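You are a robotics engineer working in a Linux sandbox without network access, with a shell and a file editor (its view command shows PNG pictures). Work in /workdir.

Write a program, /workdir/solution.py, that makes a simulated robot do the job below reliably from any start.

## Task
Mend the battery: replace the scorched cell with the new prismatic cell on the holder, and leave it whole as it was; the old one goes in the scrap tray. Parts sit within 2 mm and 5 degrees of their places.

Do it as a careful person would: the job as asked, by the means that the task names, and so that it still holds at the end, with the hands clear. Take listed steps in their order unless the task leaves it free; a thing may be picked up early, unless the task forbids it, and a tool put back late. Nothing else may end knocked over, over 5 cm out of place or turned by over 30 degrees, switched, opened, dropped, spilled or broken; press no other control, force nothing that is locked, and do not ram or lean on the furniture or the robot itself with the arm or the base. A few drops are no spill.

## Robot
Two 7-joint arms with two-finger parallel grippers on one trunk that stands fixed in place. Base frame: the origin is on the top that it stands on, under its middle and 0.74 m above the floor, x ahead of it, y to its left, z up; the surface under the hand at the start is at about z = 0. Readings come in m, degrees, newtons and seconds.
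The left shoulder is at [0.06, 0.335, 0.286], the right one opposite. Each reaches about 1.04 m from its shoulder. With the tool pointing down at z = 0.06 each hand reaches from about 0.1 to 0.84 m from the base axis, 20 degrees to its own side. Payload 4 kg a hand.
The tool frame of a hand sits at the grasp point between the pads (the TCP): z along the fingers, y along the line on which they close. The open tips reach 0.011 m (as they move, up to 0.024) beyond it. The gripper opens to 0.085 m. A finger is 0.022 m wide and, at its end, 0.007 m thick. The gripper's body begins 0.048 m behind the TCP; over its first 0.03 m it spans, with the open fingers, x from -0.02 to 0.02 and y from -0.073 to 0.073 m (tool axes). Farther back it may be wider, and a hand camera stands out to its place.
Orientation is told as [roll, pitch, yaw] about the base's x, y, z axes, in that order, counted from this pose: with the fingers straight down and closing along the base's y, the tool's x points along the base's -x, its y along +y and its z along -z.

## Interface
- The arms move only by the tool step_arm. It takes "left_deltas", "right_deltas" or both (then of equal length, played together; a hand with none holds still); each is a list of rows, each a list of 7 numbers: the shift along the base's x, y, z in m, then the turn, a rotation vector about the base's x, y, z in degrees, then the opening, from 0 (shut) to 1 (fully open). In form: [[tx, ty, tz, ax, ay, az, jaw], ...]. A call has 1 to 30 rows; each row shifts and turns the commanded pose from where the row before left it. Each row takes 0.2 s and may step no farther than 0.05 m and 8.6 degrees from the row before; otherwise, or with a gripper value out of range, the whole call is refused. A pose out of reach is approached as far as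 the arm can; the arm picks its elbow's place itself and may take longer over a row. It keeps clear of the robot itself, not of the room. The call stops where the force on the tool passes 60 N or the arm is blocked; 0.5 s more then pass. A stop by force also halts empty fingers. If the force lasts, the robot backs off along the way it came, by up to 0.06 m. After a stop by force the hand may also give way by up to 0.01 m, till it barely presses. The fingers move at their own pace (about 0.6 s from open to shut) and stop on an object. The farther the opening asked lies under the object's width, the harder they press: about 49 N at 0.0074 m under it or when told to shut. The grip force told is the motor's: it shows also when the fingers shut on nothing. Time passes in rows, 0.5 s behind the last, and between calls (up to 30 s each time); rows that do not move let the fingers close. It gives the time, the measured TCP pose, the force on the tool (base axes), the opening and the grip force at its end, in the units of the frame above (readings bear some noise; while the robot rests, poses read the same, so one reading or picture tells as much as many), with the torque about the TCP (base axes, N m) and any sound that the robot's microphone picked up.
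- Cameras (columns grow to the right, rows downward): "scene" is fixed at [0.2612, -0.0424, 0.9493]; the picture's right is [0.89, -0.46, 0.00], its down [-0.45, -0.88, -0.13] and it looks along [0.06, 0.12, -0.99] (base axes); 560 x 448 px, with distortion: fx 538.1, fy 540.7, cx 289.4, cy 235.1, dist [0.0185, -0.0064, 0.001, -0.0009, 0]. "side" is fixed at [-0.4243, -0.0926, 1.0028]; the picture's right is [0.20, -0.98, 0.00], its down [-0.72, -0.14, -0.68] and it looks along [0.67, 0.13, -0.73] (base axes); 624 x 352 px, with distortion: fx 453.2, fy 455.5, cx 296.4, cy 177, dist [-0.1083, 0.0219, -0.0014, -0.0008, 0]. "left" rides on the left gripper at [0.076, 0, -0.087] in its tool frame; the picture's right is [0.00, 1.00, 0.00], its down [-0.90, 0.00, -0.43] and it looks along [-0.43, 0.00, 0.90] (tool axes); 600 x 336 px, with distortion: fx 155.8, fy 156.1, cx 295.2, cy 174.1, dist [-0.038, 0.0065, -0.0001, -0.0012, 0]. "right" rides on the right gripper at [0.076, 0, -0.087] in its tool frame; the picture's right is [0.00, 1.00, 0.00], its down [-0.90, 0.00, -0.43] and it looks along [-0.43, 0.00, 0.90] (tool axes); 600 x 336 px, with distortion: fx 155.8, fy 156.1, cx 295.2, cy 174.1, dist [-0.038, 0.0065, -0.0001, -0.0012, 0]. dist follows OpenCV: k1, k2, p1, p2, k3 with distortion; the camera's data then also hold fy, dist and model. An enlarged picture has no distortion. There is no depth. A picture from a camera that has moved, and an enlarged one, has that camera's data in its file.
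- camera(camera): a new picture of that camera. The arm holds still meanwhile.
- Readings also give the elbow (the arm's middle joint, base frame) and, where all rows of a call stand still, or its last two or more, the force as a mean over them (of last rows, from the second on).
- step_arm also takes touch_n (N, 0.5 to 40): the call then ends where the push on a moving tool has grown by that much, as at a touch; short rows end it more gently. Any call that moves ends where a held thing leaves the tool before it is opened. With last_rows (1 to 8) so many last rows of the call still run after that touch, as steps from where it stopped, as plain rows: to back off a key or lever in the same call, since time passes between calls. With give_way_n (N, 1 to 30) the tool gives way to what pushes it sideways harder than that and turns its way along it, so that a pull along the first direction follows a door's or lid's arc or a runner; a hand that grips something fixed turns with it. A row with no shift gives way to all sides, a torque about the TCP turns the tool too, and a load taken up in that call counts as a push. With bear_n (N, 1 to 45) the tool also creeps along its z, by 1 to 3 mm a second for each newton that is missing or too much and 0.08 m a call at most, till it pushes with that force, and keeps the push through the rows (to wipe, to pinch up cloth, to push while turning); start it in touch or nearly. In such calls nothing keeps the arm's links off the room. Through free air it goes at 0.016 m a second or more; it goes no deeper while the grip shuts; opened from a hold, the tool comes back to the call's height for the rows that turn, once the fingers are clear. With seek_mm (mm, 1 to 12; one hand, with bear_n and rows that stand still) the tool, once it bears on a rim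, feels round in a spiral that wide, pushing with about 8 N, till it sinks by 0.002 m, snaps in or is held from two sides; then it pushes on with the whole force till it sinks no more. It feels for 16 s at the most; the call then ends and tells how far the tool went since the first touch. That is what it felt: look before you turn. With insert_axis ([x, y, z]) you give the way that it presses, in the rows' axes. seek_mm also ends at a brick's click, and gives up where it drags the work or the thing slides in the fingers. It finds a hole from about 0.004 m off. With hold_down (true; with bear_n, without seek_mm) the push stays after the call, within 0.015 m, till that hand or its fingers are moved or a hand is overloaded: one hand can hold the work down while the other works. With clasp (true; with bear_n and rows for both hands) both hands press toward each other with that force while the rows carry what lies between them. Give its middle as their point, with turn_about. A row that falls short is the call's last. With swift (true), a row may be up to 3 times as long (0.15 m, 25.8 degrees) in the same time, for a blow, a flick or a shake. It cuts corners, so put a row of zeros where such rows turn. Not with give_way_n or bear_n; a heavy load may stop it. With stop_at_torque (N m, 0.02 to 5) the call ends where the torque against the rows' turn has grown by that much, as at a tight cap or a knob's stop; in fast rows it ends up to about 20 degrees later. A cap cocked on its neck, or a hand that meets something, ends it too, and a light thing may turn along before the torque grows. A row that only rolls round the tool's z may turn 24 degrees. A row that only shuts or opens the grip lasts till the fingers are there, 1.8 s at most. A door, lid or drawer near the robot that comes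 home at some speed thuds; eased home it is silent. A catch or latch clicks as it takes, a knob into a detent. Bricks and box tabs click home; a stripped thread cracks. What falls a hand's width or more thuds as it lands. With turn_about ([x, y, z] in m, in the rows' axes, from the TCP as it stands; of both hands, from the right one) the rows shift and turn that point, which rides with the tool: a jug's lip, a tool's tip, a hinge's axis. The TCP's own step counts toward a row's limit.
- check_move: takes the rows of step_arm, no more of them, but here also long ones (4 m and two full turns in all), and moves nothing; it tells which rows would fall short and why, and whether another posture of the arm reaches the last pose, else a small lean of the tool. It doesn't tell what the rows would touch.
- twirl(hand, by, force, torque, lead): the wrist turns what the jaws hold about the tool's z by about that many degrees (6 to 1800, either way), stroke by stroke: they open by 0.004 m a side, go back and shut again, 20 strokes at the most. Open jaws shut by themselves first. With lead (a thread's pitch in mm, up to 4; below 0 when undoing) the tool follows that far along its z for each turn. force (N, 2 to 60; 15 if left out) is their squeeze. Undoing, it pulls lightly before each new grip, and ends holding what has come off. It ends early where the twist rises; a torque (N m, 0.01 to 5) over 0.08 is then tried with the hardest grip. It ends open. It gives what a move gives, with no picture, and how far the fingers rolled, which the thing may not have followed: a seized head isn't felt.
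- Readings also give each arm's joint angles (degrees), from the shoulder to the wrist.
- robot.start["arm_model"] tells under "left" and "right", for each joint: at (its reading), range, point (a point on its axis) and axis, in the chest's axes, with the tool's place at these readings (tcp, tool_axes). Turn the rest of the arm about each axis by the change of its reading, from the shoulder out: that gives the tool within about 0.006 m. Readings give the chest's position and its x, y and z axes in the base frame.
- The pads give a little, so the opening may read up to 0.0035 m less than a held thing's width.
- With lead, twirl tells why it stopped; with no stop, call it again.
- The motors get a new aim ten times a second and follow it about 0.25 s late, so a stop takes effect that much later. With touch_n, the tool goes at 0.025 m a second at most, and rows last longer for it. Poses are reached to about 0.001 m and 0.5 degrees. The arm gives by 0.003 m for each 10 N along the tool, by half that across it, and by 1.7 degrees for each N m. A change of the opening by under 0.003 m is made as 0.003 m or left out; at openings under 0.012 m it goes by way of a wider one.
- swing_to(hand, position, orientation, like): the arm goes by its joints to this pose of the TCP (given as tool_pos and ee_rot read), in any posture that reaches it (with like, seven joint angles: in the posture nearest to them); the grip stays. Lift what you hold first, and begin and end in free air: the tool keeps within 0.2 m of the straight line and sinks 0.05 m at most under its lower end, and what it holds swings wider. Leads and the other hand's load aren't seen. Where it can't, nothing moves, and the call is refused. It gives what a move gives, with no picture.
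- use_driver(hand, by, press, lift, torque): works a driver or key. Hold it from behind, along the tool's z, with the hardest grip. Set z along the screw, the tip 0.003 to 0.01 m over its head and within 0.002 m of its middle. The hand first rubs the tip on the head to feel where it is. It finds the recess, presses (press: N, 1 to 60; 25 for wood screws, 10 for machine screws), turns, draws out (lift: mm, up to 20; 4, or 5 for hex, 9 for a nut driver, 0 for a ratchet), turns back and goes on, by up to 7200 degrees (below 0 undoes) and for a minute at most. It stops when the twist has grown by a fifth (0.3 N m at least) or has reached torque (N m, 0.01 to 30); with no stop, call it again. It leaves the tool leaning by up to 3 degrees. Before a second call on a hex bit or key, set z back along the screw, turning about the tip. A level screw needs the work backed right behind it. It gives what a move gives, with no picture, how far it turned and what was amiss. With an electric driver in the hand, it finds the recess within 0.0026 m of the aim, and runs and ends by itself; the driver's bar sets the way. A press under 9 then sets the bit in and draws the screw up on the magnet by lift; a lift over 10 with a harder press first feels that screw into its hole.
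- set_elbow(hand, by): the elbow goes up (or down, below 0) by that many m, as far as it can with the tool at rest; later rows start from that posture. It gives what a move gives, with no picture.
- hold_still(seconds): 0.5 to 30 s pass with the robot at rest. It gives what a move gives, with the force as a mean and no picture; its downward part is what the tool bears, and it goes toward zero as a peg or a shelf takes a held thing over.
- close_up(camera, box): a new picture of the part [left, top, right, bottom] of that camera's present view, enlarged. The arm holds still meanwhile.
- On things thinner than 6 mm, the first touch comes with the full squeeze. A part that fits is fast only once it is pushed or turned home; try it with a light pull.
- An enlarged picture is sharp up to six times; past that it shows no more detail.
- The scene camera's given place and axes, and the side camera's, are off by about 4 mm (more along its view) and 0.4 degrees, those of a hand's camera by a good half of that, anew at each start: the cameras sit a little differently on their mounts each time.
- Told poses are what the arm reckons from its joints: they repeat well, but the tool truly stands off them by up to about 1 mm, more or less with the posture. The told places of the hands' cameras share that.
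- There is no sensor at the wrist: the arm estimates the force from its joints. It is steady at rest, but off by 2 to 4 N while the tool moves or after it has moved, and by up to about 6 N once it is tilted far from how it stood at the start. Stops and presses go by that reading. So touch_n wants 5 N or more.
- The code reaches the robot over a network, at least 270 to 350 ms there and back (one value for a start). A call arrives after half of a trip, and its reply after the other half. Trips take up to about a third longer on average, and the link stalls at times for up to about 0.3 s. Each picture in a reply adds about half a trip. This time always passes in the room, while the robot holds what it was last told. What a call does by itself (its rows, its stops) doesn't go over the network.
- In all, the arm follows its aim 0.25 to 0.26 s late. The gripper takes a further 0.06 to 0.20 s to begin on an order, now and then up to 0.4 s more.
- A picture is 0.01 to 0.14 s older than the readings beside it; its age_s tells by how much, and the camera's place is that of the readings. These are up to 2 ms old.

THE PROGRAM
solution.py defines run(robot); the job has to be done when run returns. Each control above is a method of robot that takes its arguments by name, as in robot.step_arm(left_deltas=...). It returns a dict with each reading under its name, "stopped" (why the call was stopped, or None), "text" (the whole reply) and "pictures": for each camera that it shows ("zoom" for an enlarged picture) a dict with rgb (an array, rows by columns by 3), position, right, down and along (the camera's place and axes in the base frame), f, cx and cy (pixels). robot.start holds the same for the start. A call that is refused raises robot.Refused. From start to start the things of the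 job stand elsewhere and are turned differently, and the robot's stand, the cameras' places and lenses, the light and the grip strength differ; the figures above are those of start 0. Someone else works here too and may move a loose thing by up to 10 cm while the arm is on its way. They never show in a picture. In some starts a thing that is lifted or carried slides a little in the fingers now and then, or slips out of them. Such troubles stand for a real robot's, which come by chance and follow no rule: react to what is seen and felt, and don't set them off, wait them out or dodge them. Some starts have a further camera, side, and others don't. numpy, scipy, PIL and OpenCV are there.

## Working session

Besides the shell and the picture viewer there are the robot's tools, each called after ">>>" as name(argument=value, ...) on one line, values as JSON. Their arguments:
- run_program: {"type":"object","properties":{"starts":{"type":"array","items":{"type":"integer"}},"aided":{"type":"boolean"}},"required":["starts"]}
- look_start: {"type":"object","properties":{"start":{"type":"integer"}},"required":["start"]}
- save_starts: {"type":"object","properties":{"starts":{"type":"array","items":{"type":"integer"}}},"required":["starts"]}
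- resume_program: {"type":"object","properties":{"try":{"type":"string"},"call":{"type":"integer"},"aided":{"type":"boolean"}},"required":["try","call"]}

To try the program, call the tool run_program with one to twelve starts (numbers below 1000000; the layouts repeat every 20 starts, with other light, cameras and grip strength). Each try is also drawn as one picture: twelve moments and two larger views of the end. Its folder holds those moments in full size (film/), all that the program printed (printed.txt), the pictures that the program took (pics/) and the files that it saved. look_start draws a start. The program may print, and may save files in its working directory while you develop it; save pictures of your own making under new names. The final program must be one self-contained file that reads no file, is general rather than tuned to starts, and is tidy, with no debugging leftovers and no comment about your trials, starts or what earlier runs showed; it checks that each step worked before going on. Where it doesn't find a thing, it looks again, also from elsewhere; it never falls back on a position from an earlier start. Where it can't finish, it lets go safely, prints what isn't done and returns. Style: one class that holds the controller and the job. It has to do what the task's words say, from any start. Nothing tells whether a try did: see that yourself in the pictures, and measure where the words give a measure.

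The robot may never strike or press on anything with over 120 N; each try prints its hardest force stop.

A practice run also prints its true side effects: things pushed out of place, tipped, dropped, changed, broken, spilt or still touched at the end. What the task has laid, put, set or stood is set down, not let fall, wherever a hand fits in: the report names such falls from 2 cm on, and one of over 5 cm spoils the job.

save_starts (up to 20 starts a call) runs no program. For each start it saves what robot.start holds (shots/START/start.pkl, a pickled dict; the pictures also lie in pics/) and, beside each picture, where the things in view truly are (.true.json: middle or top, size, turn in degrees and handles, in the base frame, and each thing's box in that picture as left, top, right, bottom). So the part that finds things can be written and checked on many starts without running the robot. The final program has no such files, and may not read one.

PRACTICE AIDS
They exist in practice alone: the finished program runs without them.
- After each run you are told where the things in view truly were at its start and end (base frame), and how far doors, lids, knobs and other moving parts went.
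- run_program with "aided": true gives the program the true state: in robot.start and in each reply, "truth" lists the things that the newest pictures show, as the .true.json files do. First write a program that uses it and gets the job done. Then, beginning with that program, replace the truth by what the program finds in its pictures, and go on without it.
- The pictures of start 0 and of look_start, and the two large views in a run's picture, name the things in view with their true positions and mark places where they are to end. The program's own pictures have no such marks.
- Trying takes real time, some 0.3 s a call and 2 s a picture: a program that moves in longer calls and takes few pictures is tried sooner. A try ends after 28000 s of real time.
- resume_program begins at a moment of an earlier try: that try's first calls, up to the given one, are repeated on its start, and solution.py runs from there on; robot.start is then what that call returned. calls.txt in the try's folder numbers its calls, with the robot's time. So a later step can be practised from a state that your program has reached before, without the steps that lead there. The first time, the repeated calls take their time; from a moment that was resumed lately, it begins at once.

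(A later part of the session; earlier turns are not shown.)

```bash
cd /workdir && wc -l src/* && cat src/a_head.py
```

```text
  592 src/a_head.py
  334 src/b_core.py
  137 src/c_look.py
  425 src/c_work.py
 1488 total
"""Mend the battery: swap its scorched cell for the new one and close it again.

One hand holds the case while the other pulls off the lid and the contact bridge and draws the
scorched cell.  Things are found by matching box models to the pictures, and every grasp and every
fit is lined up with a close view from the working hand.  Lengths are in metres, angles in degrees
and poses are 4 x 4 matrices; the part models are written in millimetres.
"""
import collections
import itertools

import cv2
import numpy as np
from scipy import ndimage
from scipy.sparse.csgraph import dijkstra
from scipy.spatial.distance import cdist
from scipy.spatial.transform import Rotation

HANDS = ("right", "left")
OTHER = {"left": "right", "right": "left"}
FULL_OPENING = 0.085
GREY, GREEN, WHITE, DARK, BLUE, RED, ORANGE = range(7)
DOWN = np.diag([-1.0, 1.0, -1.0, 1.0])
JOINT_WEIGHTS = np.array([1, 1.2, 0.8, 1, 0.6, 0.7, 0.35])
SURVEY_HEIGHT, SURVEY_FLOOR = 0.35, 0.28
SURVEY_STANDS = (((0.46, 0.2, 180), (0.24, 0.04, 135), (0.33, 0.38, 0)),
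                 ((0.5, 0.04, 180), (0.18, 0.1, 45), (0.4, 0.3, 90)))
TRAVEL_GAP, WORK_GAP = 0.02, 0.003
LEAST_SHARE = 0.35
LEAST_SCORE = {"battery": 0.2, "lid": 0.2, "bridge": 0.1, "new cell": -0.04, "old cell": -0.04, "tray": 0.15, "holder": 0.05}


# ---------------------------------------------------------------------------------- geometry
def pose(place=(0, 0, 0), yaw=0.0, pitch=0.0, roll=0.0):
    matrix = np.eye(4)
    matrix[:3, :3] = Rotation.from_euler("xyz", [roll, pitch, yaw], degrees=True).as_matrix()
    matrix[:3, 3] = place
    return matrix


def inverse(matrix):
    return np.linalg.inv(matrix)


def carry(matrix, points):
    """Points of a frame (or of a stack of frames) in the frame above it."""
    return np.asarray(points) @ np.swapaxes(matrix[..., :3, :3], -1, -2) + matrix[..., None, :3, 3]


def shifted(matrix, shift):
    result = matrix.copy()
    result[:3, 3] += shift
    return result


def raised(matrix, height):
    return shifted(matrix, (0, 0, height))


def yaw_of(matrix):
    return np.degrees(np.arctan2(matrix[1, 0], matrix[0, 0]))


def tilt_of(matrix):
    return np.degrees(np.arccos(np.clip(matrix[2, 2], -1, 1)))


def turn_between(first, second):
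    return Rotation.from_matrix(second[:3, :3] @ first[:3, :3].T).as_rotvec(degrees=True)


def apart(first, second):
    """Distance and angle between two poses."""
    return np.linalg.norm(second[:3, 3] - first[:3, 3]), np.linalg.norm(turn_between(first, second))


def backed(tool, distance):
    """A tool pose drawn back along its fingers."""
    return shifted(tool, -distance * tool[:3, 2])


def line_through(poses, stride=0.02, turn=8.0):
    """The given poses with others filled in between them."""
    result = [poses[0]]
    for first, second in zip(poses, poses[1:]):
        distance, angle = apart(first, second)
        count = int(max(distance / stride, angle / turn)) + 1
        for share in np.arange(1, count + 1) / count:
            step = shifted(first, share * (second[:3, 3] - first[:3, 3]))
            rotation = Rotation.from_rotvec(share * turn_between(first, second), degrees=True)
            step[:3, :3] = rotation.as_matrix() @ first[:3, :3]
            result.append(step)
    return np.array(result)


def grid(*axes):
    return np.stack(np.meshgrid(*axes, indexing="ij"), -1).reshape(-1, len(axes))


def box_corners(box):
    return grid(*np.transpose(box))


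def box_distance(box, points):
    excess = np.abs(points - box.mean(0)) - (box[1] - box[0]) / 2
    return np.linalg.norm(np.maximum(excess, 0), axis=-1) + np.minimum(excess.max(-1), 0)


def box_hides(box, points, eye):
    """Whether the box lies on the line from each point to the eye."""
    sight = eye - points + 1e-12
    first, second = (box[0] - points) / sight, (box[1] - points) / sight
    enter, leave = np.minimum(first, second).max(-1), np.maximum(first, second).min(-1)
    return (enter < leave) & (leave > 0)


def beads(first, second, count):
    shares = np.linspace(0, 1, count)[:, None]
    return np.asarray(first)[..., None, :] * (1 - shares) + np.asarray(second)[..., None, :] * shares


# ------------------------------------------------------------------------------- part models
def block(middle, size, colour, marks=(), corner=0.0, outlined=True):
    """A coloured box.  Marks are (middle, size, colour[, "round"]) and lie flat on its faces."""
    middle, half = np.array(middle, float), np.array(size) / 2

    def colour_at(points):
        result = np.full(len(points), colour)
        for place, extent, paint, *is_round in marks:
            offset = np.abs(points - place) / (np.array(extent) / 2 + 0.01)
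            result[(np.linalg.norm(offset, axis=1) if is_round else offset.max(1)) <= 1] = paint
        return result

    def spread(centre, reach, pitch):
        counts = np.maximum(1, np.round(2 * reach / pitch)).astype(int)
        return centre + grid(*[(np.arange(n) + 0.5) * 2 / n - 1 for n in counts]) * reach

    def rim(centre, reach, normal, trim):
        for axis, side in itertools.product(np.flatnonzero(normal == 0), (-1, 1)):
            outward = side * np.eye(3)[axis]
            along = np.abs(np.cross(normal, outward))
            points = spread(centre + outward * reach, along * np.maximum(reach - trim - 1, 0), 2.0)
            yield points, np.tile(outward, (len(points), 1)), trim * along[2] / 1000

    spots, edges = [], []
    for normal in np.vstack([np.eye(3), -np.eye(3)]):
        flat = 1 - np.abs(normal)
        face = middle + normal * half
        points = spread(face, flat * half, max(5.0, max(size) / 18))
        spots += [(*p, *normal, c) for p, c in zip(points, colour_at(points))]
        for points, outward, radius in rim(face, half, normal, corner) if outlined else ():
            for p, o, inner, outer in zip(points, outward, colour_at(points - outward),
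                                          colour_at(points - normal)):
                edges.append((*p, *normal, *o, inner, outer, True, radius))
        for place, extent, _, *is_round in marks:
            if abs((place - face) @ normal) > 0.01 or np.dot(extent, normal):
                continue
            borders = rim(np.array(place, float), np.array(extent) / 2, normal, 0)
            if is_round:
                angles = np.arange(12) * np.pi / 6
                outward = np.c_[np.cos(angles), np.sin(angles)] @ np.eye(3)[flat > 0]
                borders = [(place + outward * extent / 2, outward, 0)]
            for points, outward, _ in borders:
                for p, o, inner, outer in zip(points, outward, colour_at(points - 0.4 * outward),
                                              colour_at(points + 0.4 * outward)):
                    if inner != outer and np.all(np.abs(p + 0.4 * o - middle) <= half + 0.01):
                        edges.append((*p, *normal, *o, inner, outer, False, 0))
    spots, edges = np.array(spots), np.array(edges).reshape(-1, 13)
    spots[:, :3] /= 1000
    edges[:, :3] /= 1000
    return {"boxes": np.array([[middle - half, middle + half]]) / 1000, "spots": spots, "edges": edges}


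def joined(*pieces):
    """One model from several, each given alone or as (model, pose); poses turn by half turns only.

    A model has boxes (low and high corner), spots (point, normal, colour) and edges (point, normal
    of the face, way out of the face or mark, inner colour, outer colour, whether it is a box's edge,
    radius of its rounding).
    """
    boxes, spots, edges = [], [], []
    for piece in pieces:
        model, where = piece if isinstance(piece, tuple) else (piece, np.eye(4))
        boxes.append(np.sort(carry(where, model["boxes"]), axis=1))
        for rows, collected, vectors in ((model["spots"], spots, (3,)), (model["edges"], edges, (3, 6))):
            rows = rows.copy()
            rows[:, :3] = carry(where, rows[:, :3])
            for column in vectors:
                rows[:, column:column + 3] = rows[:, column:column + 3] @ where[:3, :3].T
            collected.append(rows)
    boxes = np.vstack(boxes)

    def exposed(rows):
        above = rows[:, :3] + 0.0005 * rows[:, 3:6]
        return rows[np.all([box_distance(box, above) > 0 for box in boxes], axis=0)]

    return {"boxes": boxes, "spots": exposed(np.vstack(spots)), "edges": exposed(np.vstack(edges)),
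            "bounds": np.array([boxes[:, 0].min(0), boxes[:, 1].max(0)])}


def cell_model(scorched):
    """The plus pole lies toward -y."""
    vent = [((0, 0, 81), (21, 21, 0), ORANGE, "round"), ((0, 0, 81), (13, 13, 0), DARK, "round")]
    faces = [((x, 0, 79), (0, 36, 58), DARK, "round") for x in (-12, 12)]
    if not scorched:
        vent = [((0, 0, 81), (9, 9, 0), WHITE, "round")]
        faces = [((x, 0, 54), (0, 34, 22), WHITE) for x in (-12, 12)]
    cap = [((0, 0, 80.2), (24, 52, 1.6), DARK)] + [((x, 0, 80.2), (0, 52, 1.6), DARK) for x in (-12, 12)]
    marks = [*faces, *cap, *vent, ((0, -15, 81), (18, 15, 0), RED), ((0, 15, 81), (18, 15, 0), DARK),
             ((0, -26, 73), (14, 0, 10), RED), ((0, 26, 73), (14, 0, 10), DARK)]
    studs = [block((0, y, 84.5), (8, 8, 7), WHITE, outlined=False) for y in (-15, 15)]
    return joined(block((0, 0, 40.5), (24, 52, 81), BLUE, marks, corner=2.5), *studs)


CASE = joined(block((0, 0, 24), (124, 60, 48), DARK, corner=3),
              block((-58, 0, 55), (3, 48, 14), RED, outlined=False),
              block((58, 0, 55), (3, 48, 14), GREY, outlined=False))
LID = joined(block((0, 0, 31), (124, 60, 62), WHITE, corner=3,
                   marks=[((s * x, 0, 62), (2, 34, 0), DARK) for s in (-1, 1) for x in (38, 43, 48, 53)]),
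             block((0, 0, 69.5), (56, 14, 15), WHITE, outlined=False))
BRIDGE = joined(block((0, 0, 3), (108, 50, 6), ORANGE, corner=3,
                      marks=[((-42, -15, 6), (20, 16.5, 0), RED), ((42, -15, 6), (20, 16.5, 0), DARK)]),
                block((0, 0, 13), (66, 12, 14), ORANGE, outlined=False))
MODELS = {"lid": LID, "bridge": BRIDGE, "new cell": cell_model(False), "old cell": cell_model(True),
          "tray": joined(block((0, 0, 15), (150, 120, 30), RED, corner=6)),
          "holder": joined(block((0, 0, 11), (70, 86, 22), WHITE, [((0, 0, 22), (26, 54, 0), DARK)], 5))}
MAIN_COLOUR = {"battery": WHITE, "lid": WHITE, "bridge": ORANGE, "new cell": BLUE, "old cell": BLUE,
               "tray": RED, "holder": WHITE}
LID_SEAT, BRIDGE_SEAT = pose((0, 0, 0.048)), pose((0, 0, 0.085))
POCKETS = [pose((x, 0, 0.004), 180 * (i % 2)) for i, x in enumerate((-0.042, -0.014, 0.014, 0.042))]
FLIP = pose(yaw=180)
WORK_GRIPS = {"lid": (0.087, 0.014, 0.036), "bridge": (0.031, 0.012, 0.036),
              "new cell": (0.07, 0.052, 0.074), "old cell": (0.07, 0.052, 0.074)}
HOLD_LEANS = ((46, 180), (41, 180), (64, 0), (57, 0))
LIFTS = {"lid": 0.085, "bridge": 0.05, "new cell": 0.115, "old cell": 0.115}


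def rests(name):
    """The poses in which a part can lie on a level top, the upright one first."""
    turns = [pose()]
    if name in WORK_GRIPS:
        turns += [pose(pitch=90), pose(pitch=-90), pose(roll=90), pose(roll=-90), pose(roll=180)]
    result = []
    for turn in turns:
        corners = carry(turn, np.vstack([box_corners(box) for box in MODELS.get(name, CASE)["boxes"]]))
        middle = (corners.min(0) + corners.max(0)) / 2
        result.append(shifted(turn, (-middle[0], -middle[1], -corners[:, 2].min())))
    return result


# ------------------------------------------------------------------------ shape of the robot
def tip_reach(opening):
    """How far the fingertips stand beyond the TCP."""
    return 0.024 - 0.057 + np.sqrt(0.057 ** 2 - (opening / 2 - 0.006) ** 2)


def hand_balls(opening):
    """Balls (x, y, z, radius) in the tool frame that cover a hand, its camera and its wrist."""
    half, tip = opening / 2, tip_reach(opening)
    finger = [(x, half + 0.004, tip - z, 0.005) for x in (-0.006, 0.006) for z in (0.005, 0.018, 0.032)]
    finger += [(0, half + 0.011, tip - 0.022, 0.01), (0, half + 0.016, tip - 0.048, 0.015),
               (0, 0.041 + 0.4 * half, -0.052, 0.015), (0, 0.055, -0.076, 0.017),
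               (0, 0.01 + half / 2, -0.056, 0.019), (0, 0.02, -0.075, 0.026), (0.064, 0.028, -0.153, 0.02)]
    body = [(0, 0, z, 0.042) for z in (-0.11, -0.14, -0.175, -0.21, -0.25)]
    body += [(-0.045, 0, -0.097, 0.019), (-0.045, 0, -0.112, 0.019), (0.081, 0, -0.101, 0.022),
             (0.052, 0, -0.117, 0.012), (0.064, 0, -0.153, 0.02), (0, 0, -0.3, 0.05)]
    return np.vstack([finger, np.array(finger) * (1, -1, 1, 1), body])


MAST_BOXES = np.array([[(-0.05, -0.045, 0), (0.052, 0.045, 0.085)], [(-0.105, -0.03, 0.06), (0.068, 0.03, 0.135)],
                       [(-0.3, -0.16, 0.8), (-0.05, 0.16, 1.0)]])
MAST_BALLS = np.c_[beads((-0.008, 0, 0.14), (-0.185, 0, 0.8), 26), np.full(26, 0.023)]
ARM_BALL_COUNT = len(hand_balls(0)) + 19
HAND_EYE = (0.076, 0, -0.087)
MAP_ORIGIN, MAP_SHAPE, MAP_PITCH, MAP_TALLEST = np.array([-0.4, -0.9, 0.005]), (140, 175, 90), 0.01, 28
MAP_PLACES = (MAP_ORIGIN[:2] + MAP_PITCH * grid(*map(np.arange, MAP_SHAPE[:2]))).reshape(*MAP_SHAPE[:2], 2)


def fingertips(tool, opening):
    """The corners at the ends of the fingers."""
    return carry(tool, grid([-0.011, 0.011], [-opening / 2 - 0.007, opening / 2 + 0.007], [tip_reach(opening)]))


def arm_model(start, hand):
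    """An arm's joints as twists in the base frame, with the tool's pose at the told joint angles."""
    told = start["arm_model"][hand]
    chest, tool = pose(start["chest position"]), pose(told["tcp"])
    chest[:3, :3], tool[:3, :3] = np.transpose(start["chest axes"]), np.transpose(told["tool_axes"])
    points, axes = carry(chest, told["point"]), told["axis"] @ chest[:3, :3].T
    axes /= np.linalg.norm(axes, axis=1, keepdims=True)
    twists = np.zeros((7, 4, 4))
    twists[:, :3, :3], twists[:, :3, 3] = np.cross(np.eye(3), axes[:, None]), np.cross(points, axes)
    tool = chest @ tool
    tool[:3, :3] = Rotation.from_matrix(tool[:3, :3]).as_matrix()
    foot = np.c_[beads(points[0] * (1, 1, 0), points[1], 9), [0.049] * 7 + [0.058, 0.062]]
    return {"at": np.array(told["at"]), "range": np.array(told["range"]), "twists": twists, "tool": tool,
            "points": points, "axes": axes, "foot": foot}


def forward(arm, joints):
    """Tool poses, joint points and joint axes for rows of joint angles."""
    angles = np.radians(joints - arm["at"])[..., None, None]
    frames = np.eye(4) + np.sin(angles) * arm["twists"] + (1 - np.cos(angles)) * (arm["twists"] @ arm["twists"])
    for joint in range(1, 7):
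        frames[:, joint] = frames[:, joint - 1] @ frames[:, joint]
    points = (frames[..., :3, :3] @ arm["points"][..., None])[..., 0] + frames[..., :3, 3]
    return frames[:, 6] @ arm["tool"], points, (frames[..., :3, :3] @ arm["axes"][..., None])[..., 0]


def solve(arm, joints, targets, rounds):
    """The nearest joint angles that bring the tool to the targets, and which of them are usable."""
< truncated lines 317-324 >
...s(step).max(1, keepdims=True)))
    slack = np.minimum(joints - arm["range"][:, 0], arm["range"][:, 1] - joints)
    usable = (np.linalg.norm(error, axis=1) < 0.002) & (slack.min(1) > 4)
    return joints, usable & (joints[:, 3] > 22) & (np.abs(joints[:, 5]) > 12)


def follow(arm, joints, path):
    """The postures that each row of joint angles runs through along a path, and which get through."""
    postures, usable = [], True
    for target in path:
        last = joints
        joints, reached = solve(arm, joints, target, 3)
        usable &= reached & (np.abs(joints - last).max(1) < 16)
        postures.append(joints)
    return np.stack(postures, 1), usable


def some_postures(arm, count, swivel):
    """Elbow-up postures all round the shoulder, with the tool about straight down."""
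    low, high = np.array([(-170, -15, -swivel, 60, -swivel / 3, 0, -170), (170, 50, swivel, 130, swivel / 3, 0, 170)])
    joints = np.random.default_rng(0).uniform(low, high, (count, 7))
    joints[:, 5] = np.clip(180 - joints[:, 1] - joints[:, 3], 25, 105)
    return joints


def arm_balls(arm, joints, tool_balls):
    """For each posture the balls on an arm: first those of the tool, then forearm and upper arm."""
    tools, points, axes = forward(arm, joints)
    shoulder, elbow, wrist = points[:, 1], points[:, 3], points[:, 5]
    centres = [carry(tools, tool_balls[:, :3]), beads(wrist - 0.022 * axes[:, 5], wrist + 0.022 * axes[:, 5], 2),
               beads(wrist, elbow, 9)[:, 1:-1], beads(elbow - 0.025 * axes[:, 3], elbow + 0.025 * axes[:, 3], 2),
               beads(elbow, shoulder, 10)[:, 1:-1]]
    radii = np.r_[tool_balls[:, 3], [0.043] * 2, [0.05] * 7, [0.052] * 2, [0.06] * 8]
    return np.dstack([np.concatenate(centres, 1), np.broadcast_to(radii, (len(joints), len(radii)))])


def ball_gaps(balls, others):
    """The gap from each ball to the nearest of the others."""
    gaps = cdist(balls[..., :3].reshape(-1, 3), others[:, :3]) - others[:, 3]
    return gaps.min(1).reshape(balls.shape[:-1]) - balls[..., 3]


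def load_balls(model):
    """Balls that cover the outside of a part, in its own frame."""
    low, high = model["bounds"][0] + 0.008, model["bounds"][1] - 0.008
    centres = grid(*[np.linspace(a, b, int((b - a) / 0.028) + 2) for a, b in zip(low, high)])
    centres = centres[np.min([box_distance(box, centres) for box in model["boxes"]], axis=0) < 0.006]
    return np.c_[centres, np.full(len(centres), 0.012)]


# ----------------------------------------------------------------------------------- pictures
def colour_labels(rgb):
    hue, saturation, value = cv2.split(cv2.cvtColor(rgb.astype(np.float32), cv2.COLOR_RGB2HSV))
    greenish = (hue > 115) & (hue < 178) & (saturation > 0.24)
    mat = np.percentile(value[greenish], 70) if greenish.mean() > 0.03 else 135.0
    labels = np.full(hue.shape, GREY, np.uint8)
    labels[value < 0.62 * mat] = DARK
    labels[(saturation < 0.24) & (value > 0.85 * mat)] = WHITE
    labels[greenish & (value > 0.47 * mat)] = GREEN
    labels[(hue > 192) & (hue < 240) & (saturation > 0.45) & (value > 0.3 * mat)] = BLUE
    labels[((hue > 335) | (hue < 11)) & (saturation > 0.5) & (value > 0.4 * mat)] = RED
    labels[(hue >= 11) & (hue < 50) & (saturation > 0.48) & (value > 0.62 * mat)] = ORANGE
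    return labels


def project(view, points):
    """Pixels and depths of points; what lies beside or behind the lens goes far off the picture."""
    local = (points - view["eye"]) @ view["axes"].T
    depth = local[..., 2]
    x, y = (local[..., axis] / np.maximum(depth, 1e-4) for axis in (0, 1))
    square = x * x + y * y
    k1, k2, p1, p2 = view["dist"][:4]
    gain = np.where(square < 9, 1 + k1 * square + k2 * square ** 2, 10)
    x, y = (x * gain + 2 * p1 * x * y + p2 * (square + 2 * x * x),
            y * gain + 2 * p2 * x * y + p1 * (square + 2 * y * y))
    return np.clip(np.stack([x, y], -1) * view["focal"] + view["centre"], -1e4, 1e4), depth


def labels_at(view, points):
    """The colour seen at each point, or -1 where it is off the picture or behind the robot."""
    pixels, depth = project(view, points)
    column, row = (np.rint(pixels[..., axis]).astype(np.int32) for axis in (0, 1))
    height, width = view["labels"].shape
    seen = (column >= 0) & (column < width) & (row >= 0) & (row < height) & (depth > 0)
    column, row = column * seen, row * seen
    return np.where(seen & (view["cover"][row, column] > depth), view["labels"][row, column].astype(np.int8), -1)


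def outline_in(view, points):
    return cv2.convexHull(np.rint(project(view, points)[0]).astype(np.int32))


def match_scores(model, colour, poses, views, count):
    """How well the model's colours, and the bare mat round it, fit the pictures at each pose."""
    rng = np.random.default_rng(0)
    spots = model["spots"][rng.permutation(len(model["spots"]))[:count]]
    low, high = model["bounds"]
    halo = rng.uniform(low - 0.03, high + 0.03, (20 * count, 3))
    gap = box_distance(model["bounds"], halo)
    halo = halo[(gap > 0.004) & (gap < 0.016)][:count // 2]
    total, weight = np.zeros(len(poses)), np.zeros(len(poses))
    for view in views:
        eye = carry(inverse(poses), view["eye"][None])
        sight = eye - spots[:, :3]
        facing = np.maximum((sight * spots[:, 3:6]).sum(-1) / np.linalg.norm(sight, axis=-1), 0)
        seen = labels_at(view, carry(poses, spots[:, :3]))
        inner = np.where(seen == spots[:, 6], 1, np.where(seen == GREEN, -1, -0.2 * (seen >= 0)))
        inner = (inner * facing).sum(1) / facing.sum(1)
        shown = ((seen >= 0) * facing).sum(1) / facing.sum(1)
        around = labels_at(view, carry(poses, halo))
        clear = (around >= 0) & ~box_hides(model["bounds"], halo, eye)
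        outer = (clear * ((around == colour) + 0.25 * (around != GREEN))).sum(1) / (clear.sum(1) + 1)
        total += inner - shown * outer
        weight += shown
    return total / (weight + 0.3)


def search(model, colour, rests, views, places):
    """The best matches (score, pose) of a model that lies in one of its rests at one of the places."""
    guesses = []
    for rest in rests:
        middle = carry(rest, model["bounds"]).mean(0)
        points = np.c_[places, np.full(len(places), middle[2])]
        own = [(labels_at(view, points) == colour) for view in views]
        bare = [(labels_at(view, points) == GREEN) for view in views]
        for place in places[(np.sum(own, 0) > 0) & (np.sum(own, 0) > 2 * np.sum(bare, 0))]:
            guesses.append((place, rest))
    if not guesses:
        return []
    turns = np.array([pose(yaw=yaw) for yaw in range(0, 360, 20)])
    poses = np.array([turns @ rest for _, rest in guesses])
    poses[:, :, :2, 3] += np.array([place for place, _ in guesses])[:, None]
    poses = poses.reshape(-1, 4, 4)
    scores = np.concatenate([match_scores(model, colour, poses[i:i + 2000], views, 70)
                             for i in range(0, len(poses), 2000)])
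    chosen = []
    for candidate in poses[np.argsort(-scores)[:300]]:
        gaps = [apart(candidate, other) for other in chosen]
        if len(chosen) < 8 and all(distance > 0.03 or angle > 45 for distance, angle in gaps):
            chosen.append(candidate)
    return sorted((polish(model, colour, guess, views) for guess in chosen), key=lambda match: -match[0])


def polish(model, colour, guess, views):
    """Slide and turn a pose on the bench till it matches best."""
    for reach in (0.008, 0.004, 0.004, 0.002):
        middle = carry(guess, model["bounds"]).mean(0) * (1, 1, 0)
        moves = [pose(middle + (x * reach, y * reach, 0), 1000 * reach * turn) @ pose(-middle)
                 for x, y, turn in itertools.product((0, -1, 1), repeat=3)]
        poses = np.array(moves) @ guess
        scores = match_scores(model, colour, poses, views, 400)
        guess = poses[scores.argmax()]
    return scores.max(), guess


def find_edges(model, where, view, reach, outline_only):
    """For each edge point in sight: the point, its pixel direction across the edge, the pixel at
    which the picture shows the edge (NaN if it doesn't) and the pixels per metre across it."""
    edges = model["edges"]
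    eye = carry(inverse(where), view["eye"][None])[0]
    sight = eye - edges[:, :3]
    sight /= np.linalg.norm(sight, axis=1, keepdims=True)
    boxed = edges[:, 11] > 0
    next_face = (sight * edges[:, 6:9]).sum(1)
    keep = ((sight * edges[:, 3:6]).sum(1) > 0.15) & (boxed | (not outline_only))
    keep &= ~(boxed & (next_face > 0) & ((edges[:, 9] == edges[:, 10]) | (next_face < 0.1)))
    for box in model["boxes"]:
        keep &= ~box_hides(box, edges[:, :3] + 0.0003 * edges[:, 3:6], eye)
    edges, sight = edges[keep], sight[keep]
    corner = edges[:, 3:6] + edges[:, 6:9]
    grazed = np.cross(sight, (0, 0, 1))
    grazed *= np.sign((grazed * corner).sum(1, keepdims=True)) / np.linalg.norm(grazed, axis=1, keepdims=True)
    edges[:, :3] += edges[:, 12:] * (grazed - corner)
    edges = edges[labels_at(view, carry(where, edges[:, :3])) >= 0]
    pixel, along, out = (project(view, carry(where, edges[:, :3] + 1e-4 * way))[0] for way in
                         (0, np.cross(edges[:, 3:6], edges[:, 6:9]), edges[:, 6:9]))
    across = (along - pixel)[:, ::-1] * (1, -1)
    across /= np.linalg.norm(across, axis=1, keepdims=True)
    across *= np.sign(((out - pixel) * across).sum(1, keepdims=True))
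    scale = view["focal"][0] / project(view, carry(where, edges[:, :3]))[1]
    if not len(edges):
        return edges[:, :3], across, pixel, scale
    steps = np.arange(-1, 1.001, 0.5 / (span := np.ceil(reach * scale.max()) + 4)) * span
    x, y = np.moveaxis(pixel[:, None] + steps[:, None] * across[:, None], -1, 0).astype(np.float32)
    profile = cv2.remap(view["smooth"], x, y, cv2.INTER_LINEAR, borderMode=cv2.BORDER_REPLICATE)
    labels = cv2.remap(view["labels"], x, y, cv2.INTER_NEAREST, borderMode=cv2.BORDER_REPLICATE)
    slope = np.linalg.norm(np.roll(profile, -1, 1) - np.roll(profile, 1, 1), axis=-1)
    before, after = np.roll(slope, 1, 1), np.roll(slope, -1, 1)
    inner, outer = np.roll(labels, 4, 1), np.roll(labels, -4, 1)
    fits = (inner == edges[:, 9:10]) & (outer != edges[:, 9:10]) & (slope >= before) & (slope > after) & (slope > 6)
    fits &= np.abs(steps) <= reach * scale[:, None] + 1
    best = (fits * np.sqrt(slope) * np.exp(-(steps / (reach * scale[:, None] + 1)) ** 2)).argmax(1)
    rows = np.arange(len(edges))
    a, b, c = before[rows, best], slope[rows, best], after[rows, best]
    offset = steps[best] + 0.25 * (a - c) / np.minimum(a - 2 * b + c, -1e-6)
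    return edges[:, :3], across, pixel + np.where(fits[rows, best], offset, np.nan)[:, None] * across, scale


def fit_edges(model, guess, views, leeway, reach=0.005):
    """Move a pose till the model's edges lie on those of the pictures.

    leeway tells how far the pose may be off, along and about its own x, y and z.  Gives the pose and
    the share of the edge points in sight that were found where they belong.
    """
    leeway = np.array(leeway, float)

    def moved(change):
        return guess @ pose(change[:3] * leeway[:3], *(change[3:] * leeway[3:])[::-1])

    def misses(change, found):
        return np.concatenate([((project(view, carry(moved(change), points))[0] - pixel) * across).sum(1) / scale
                               for view, (points, across, pixel, scale) in zip(views, found)])

    change = np.zeros(6)
    for turn, span in enumerate((reach, reach * 0.6, 0.002, 0.0015, 0.001, 0.001)):
        found = [find_edges(model, moved(change), view, span, turn < 2 and reach > 0.003) for view in views]
        for spread in (span, span / 2, span / 4):
            miss = misses(change, found)
            good = np.isfinite(miss)
            slopes = np.array([misses(change + 0.01 * axis, found) - miss for axis in np.eye(6)]).T[good] / 0.01
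            weights = 1 / (1 + (miss[good] / spread) ** 2) ** 2 / span ** 2
            change -= np.linalg.solve(slopes.T @ (weights[:, None] * slopes) + np.eye(6),
                                      slopes.T @ (weights * miss[good]) + change)
    miss = np.abs(misses(change, found))
    return moved(change), np.sum(miss < 0.0006) / max(len(miss), 40)


def eye_error(views, openings):
    """How far a hand's camera sits from its given place, from the grey sides of its finger pads.

    The views are given in the tool frame.  The long edges of the pads tell the error across the
    fingers, their ends the error along them.
    """
    def contrasts(errors, outward, back, gap):
        """The change of colour across points of the pads' sides, for each of the errors."""
        result = []
        for (view, opening), side in itertools.product(zip(views, openings), (-1, 1)):
            points = grid([0.011], opening / 2 + np.array(outward), tip_reach(opening) - np.array(back))
            shades = []
            for shift in (np.array(gap), -np.array(gap)):
                pixels = project(view, (points + shift) * (1, side, 1) - errors[:, None])[0].astype(np.float32)
                shades.append(cv2.remap(view["smooth"], pixels, None, cv2.INTER_LINEAR, None, cv2.BORDER_REPLICATE))
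            result.append(np.log((shades[0] + 20) / (shades[1] + 20)))
        return np.concatenate(result, 1)

    def strength(changes):
        return np.minimum(np.abs(changes).max(-1), 0.6).mean(1)

    error, along = np.zeros(3), np.linspace(0.013, 0.027, 8)
    for step, gap in ((0.0004, 0.0004), (0.00005, 0.0002)):
        errors = error + step * grid(np.arange(-30, 31), np.arange(-25, 26), [0])
        inner = np.minimum(contrasts(errors, [0.0016], along, (0, gap, 0)), 0.9).mean((1, 2))
        error = errors[(2 * inner + strength(contrasts(errors, [0.0068], along, (0, gap, 0)))).argmax()]
    errors = error + grid([0], [0], np.arange(-0.014, 0.014, 0.0001))
    tips = strength(contrasts(errors, [0.0008, 0.0025, 0.004, 0.0055], [0.004], (0, 0, 0.0004)))
    return errors[tips.argmax()]


def carve(views):
    """Heights in map cells of all that stands on the mat, and the cells that were never seen through."""
    cells = MAP_ORIGIN + MAP_PITCH * grid(*map(np.arange, (*MAP_SHAPE[:2], MAP_TALLEST)))
    solid = np.ones(len(cells), bool)
    for view in views:
        mat = cv2.erode((view["labels"] == GREEN).astype(np.uint8), np.ones((3, 3)))
        solid[solid] = labels_at(dict(view, labels=mat), cells[solid]) != 1
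    solid = solid.reshape(*MAP_SHAPE[:2], -1)
    return np.cumprod(solid, axis=2).sum(2), solid


def bench_of(heights):
    """The map cells inside the outline of the mat."""
    patches = ndimage.label(ndimage.binary_opening(heights == 0, iterations=2))[0]
    mat = patches == np.bincount(patches[patches > 0], minlength=1).argmax()
    outline = cv2.convexHull(np.argwhere(mat)[:, ::-1].astype(np.int32))
    return cv2.fillConvexPoly(np.zeros(heights.shape, np.uint8), outline, 1) > 0
```

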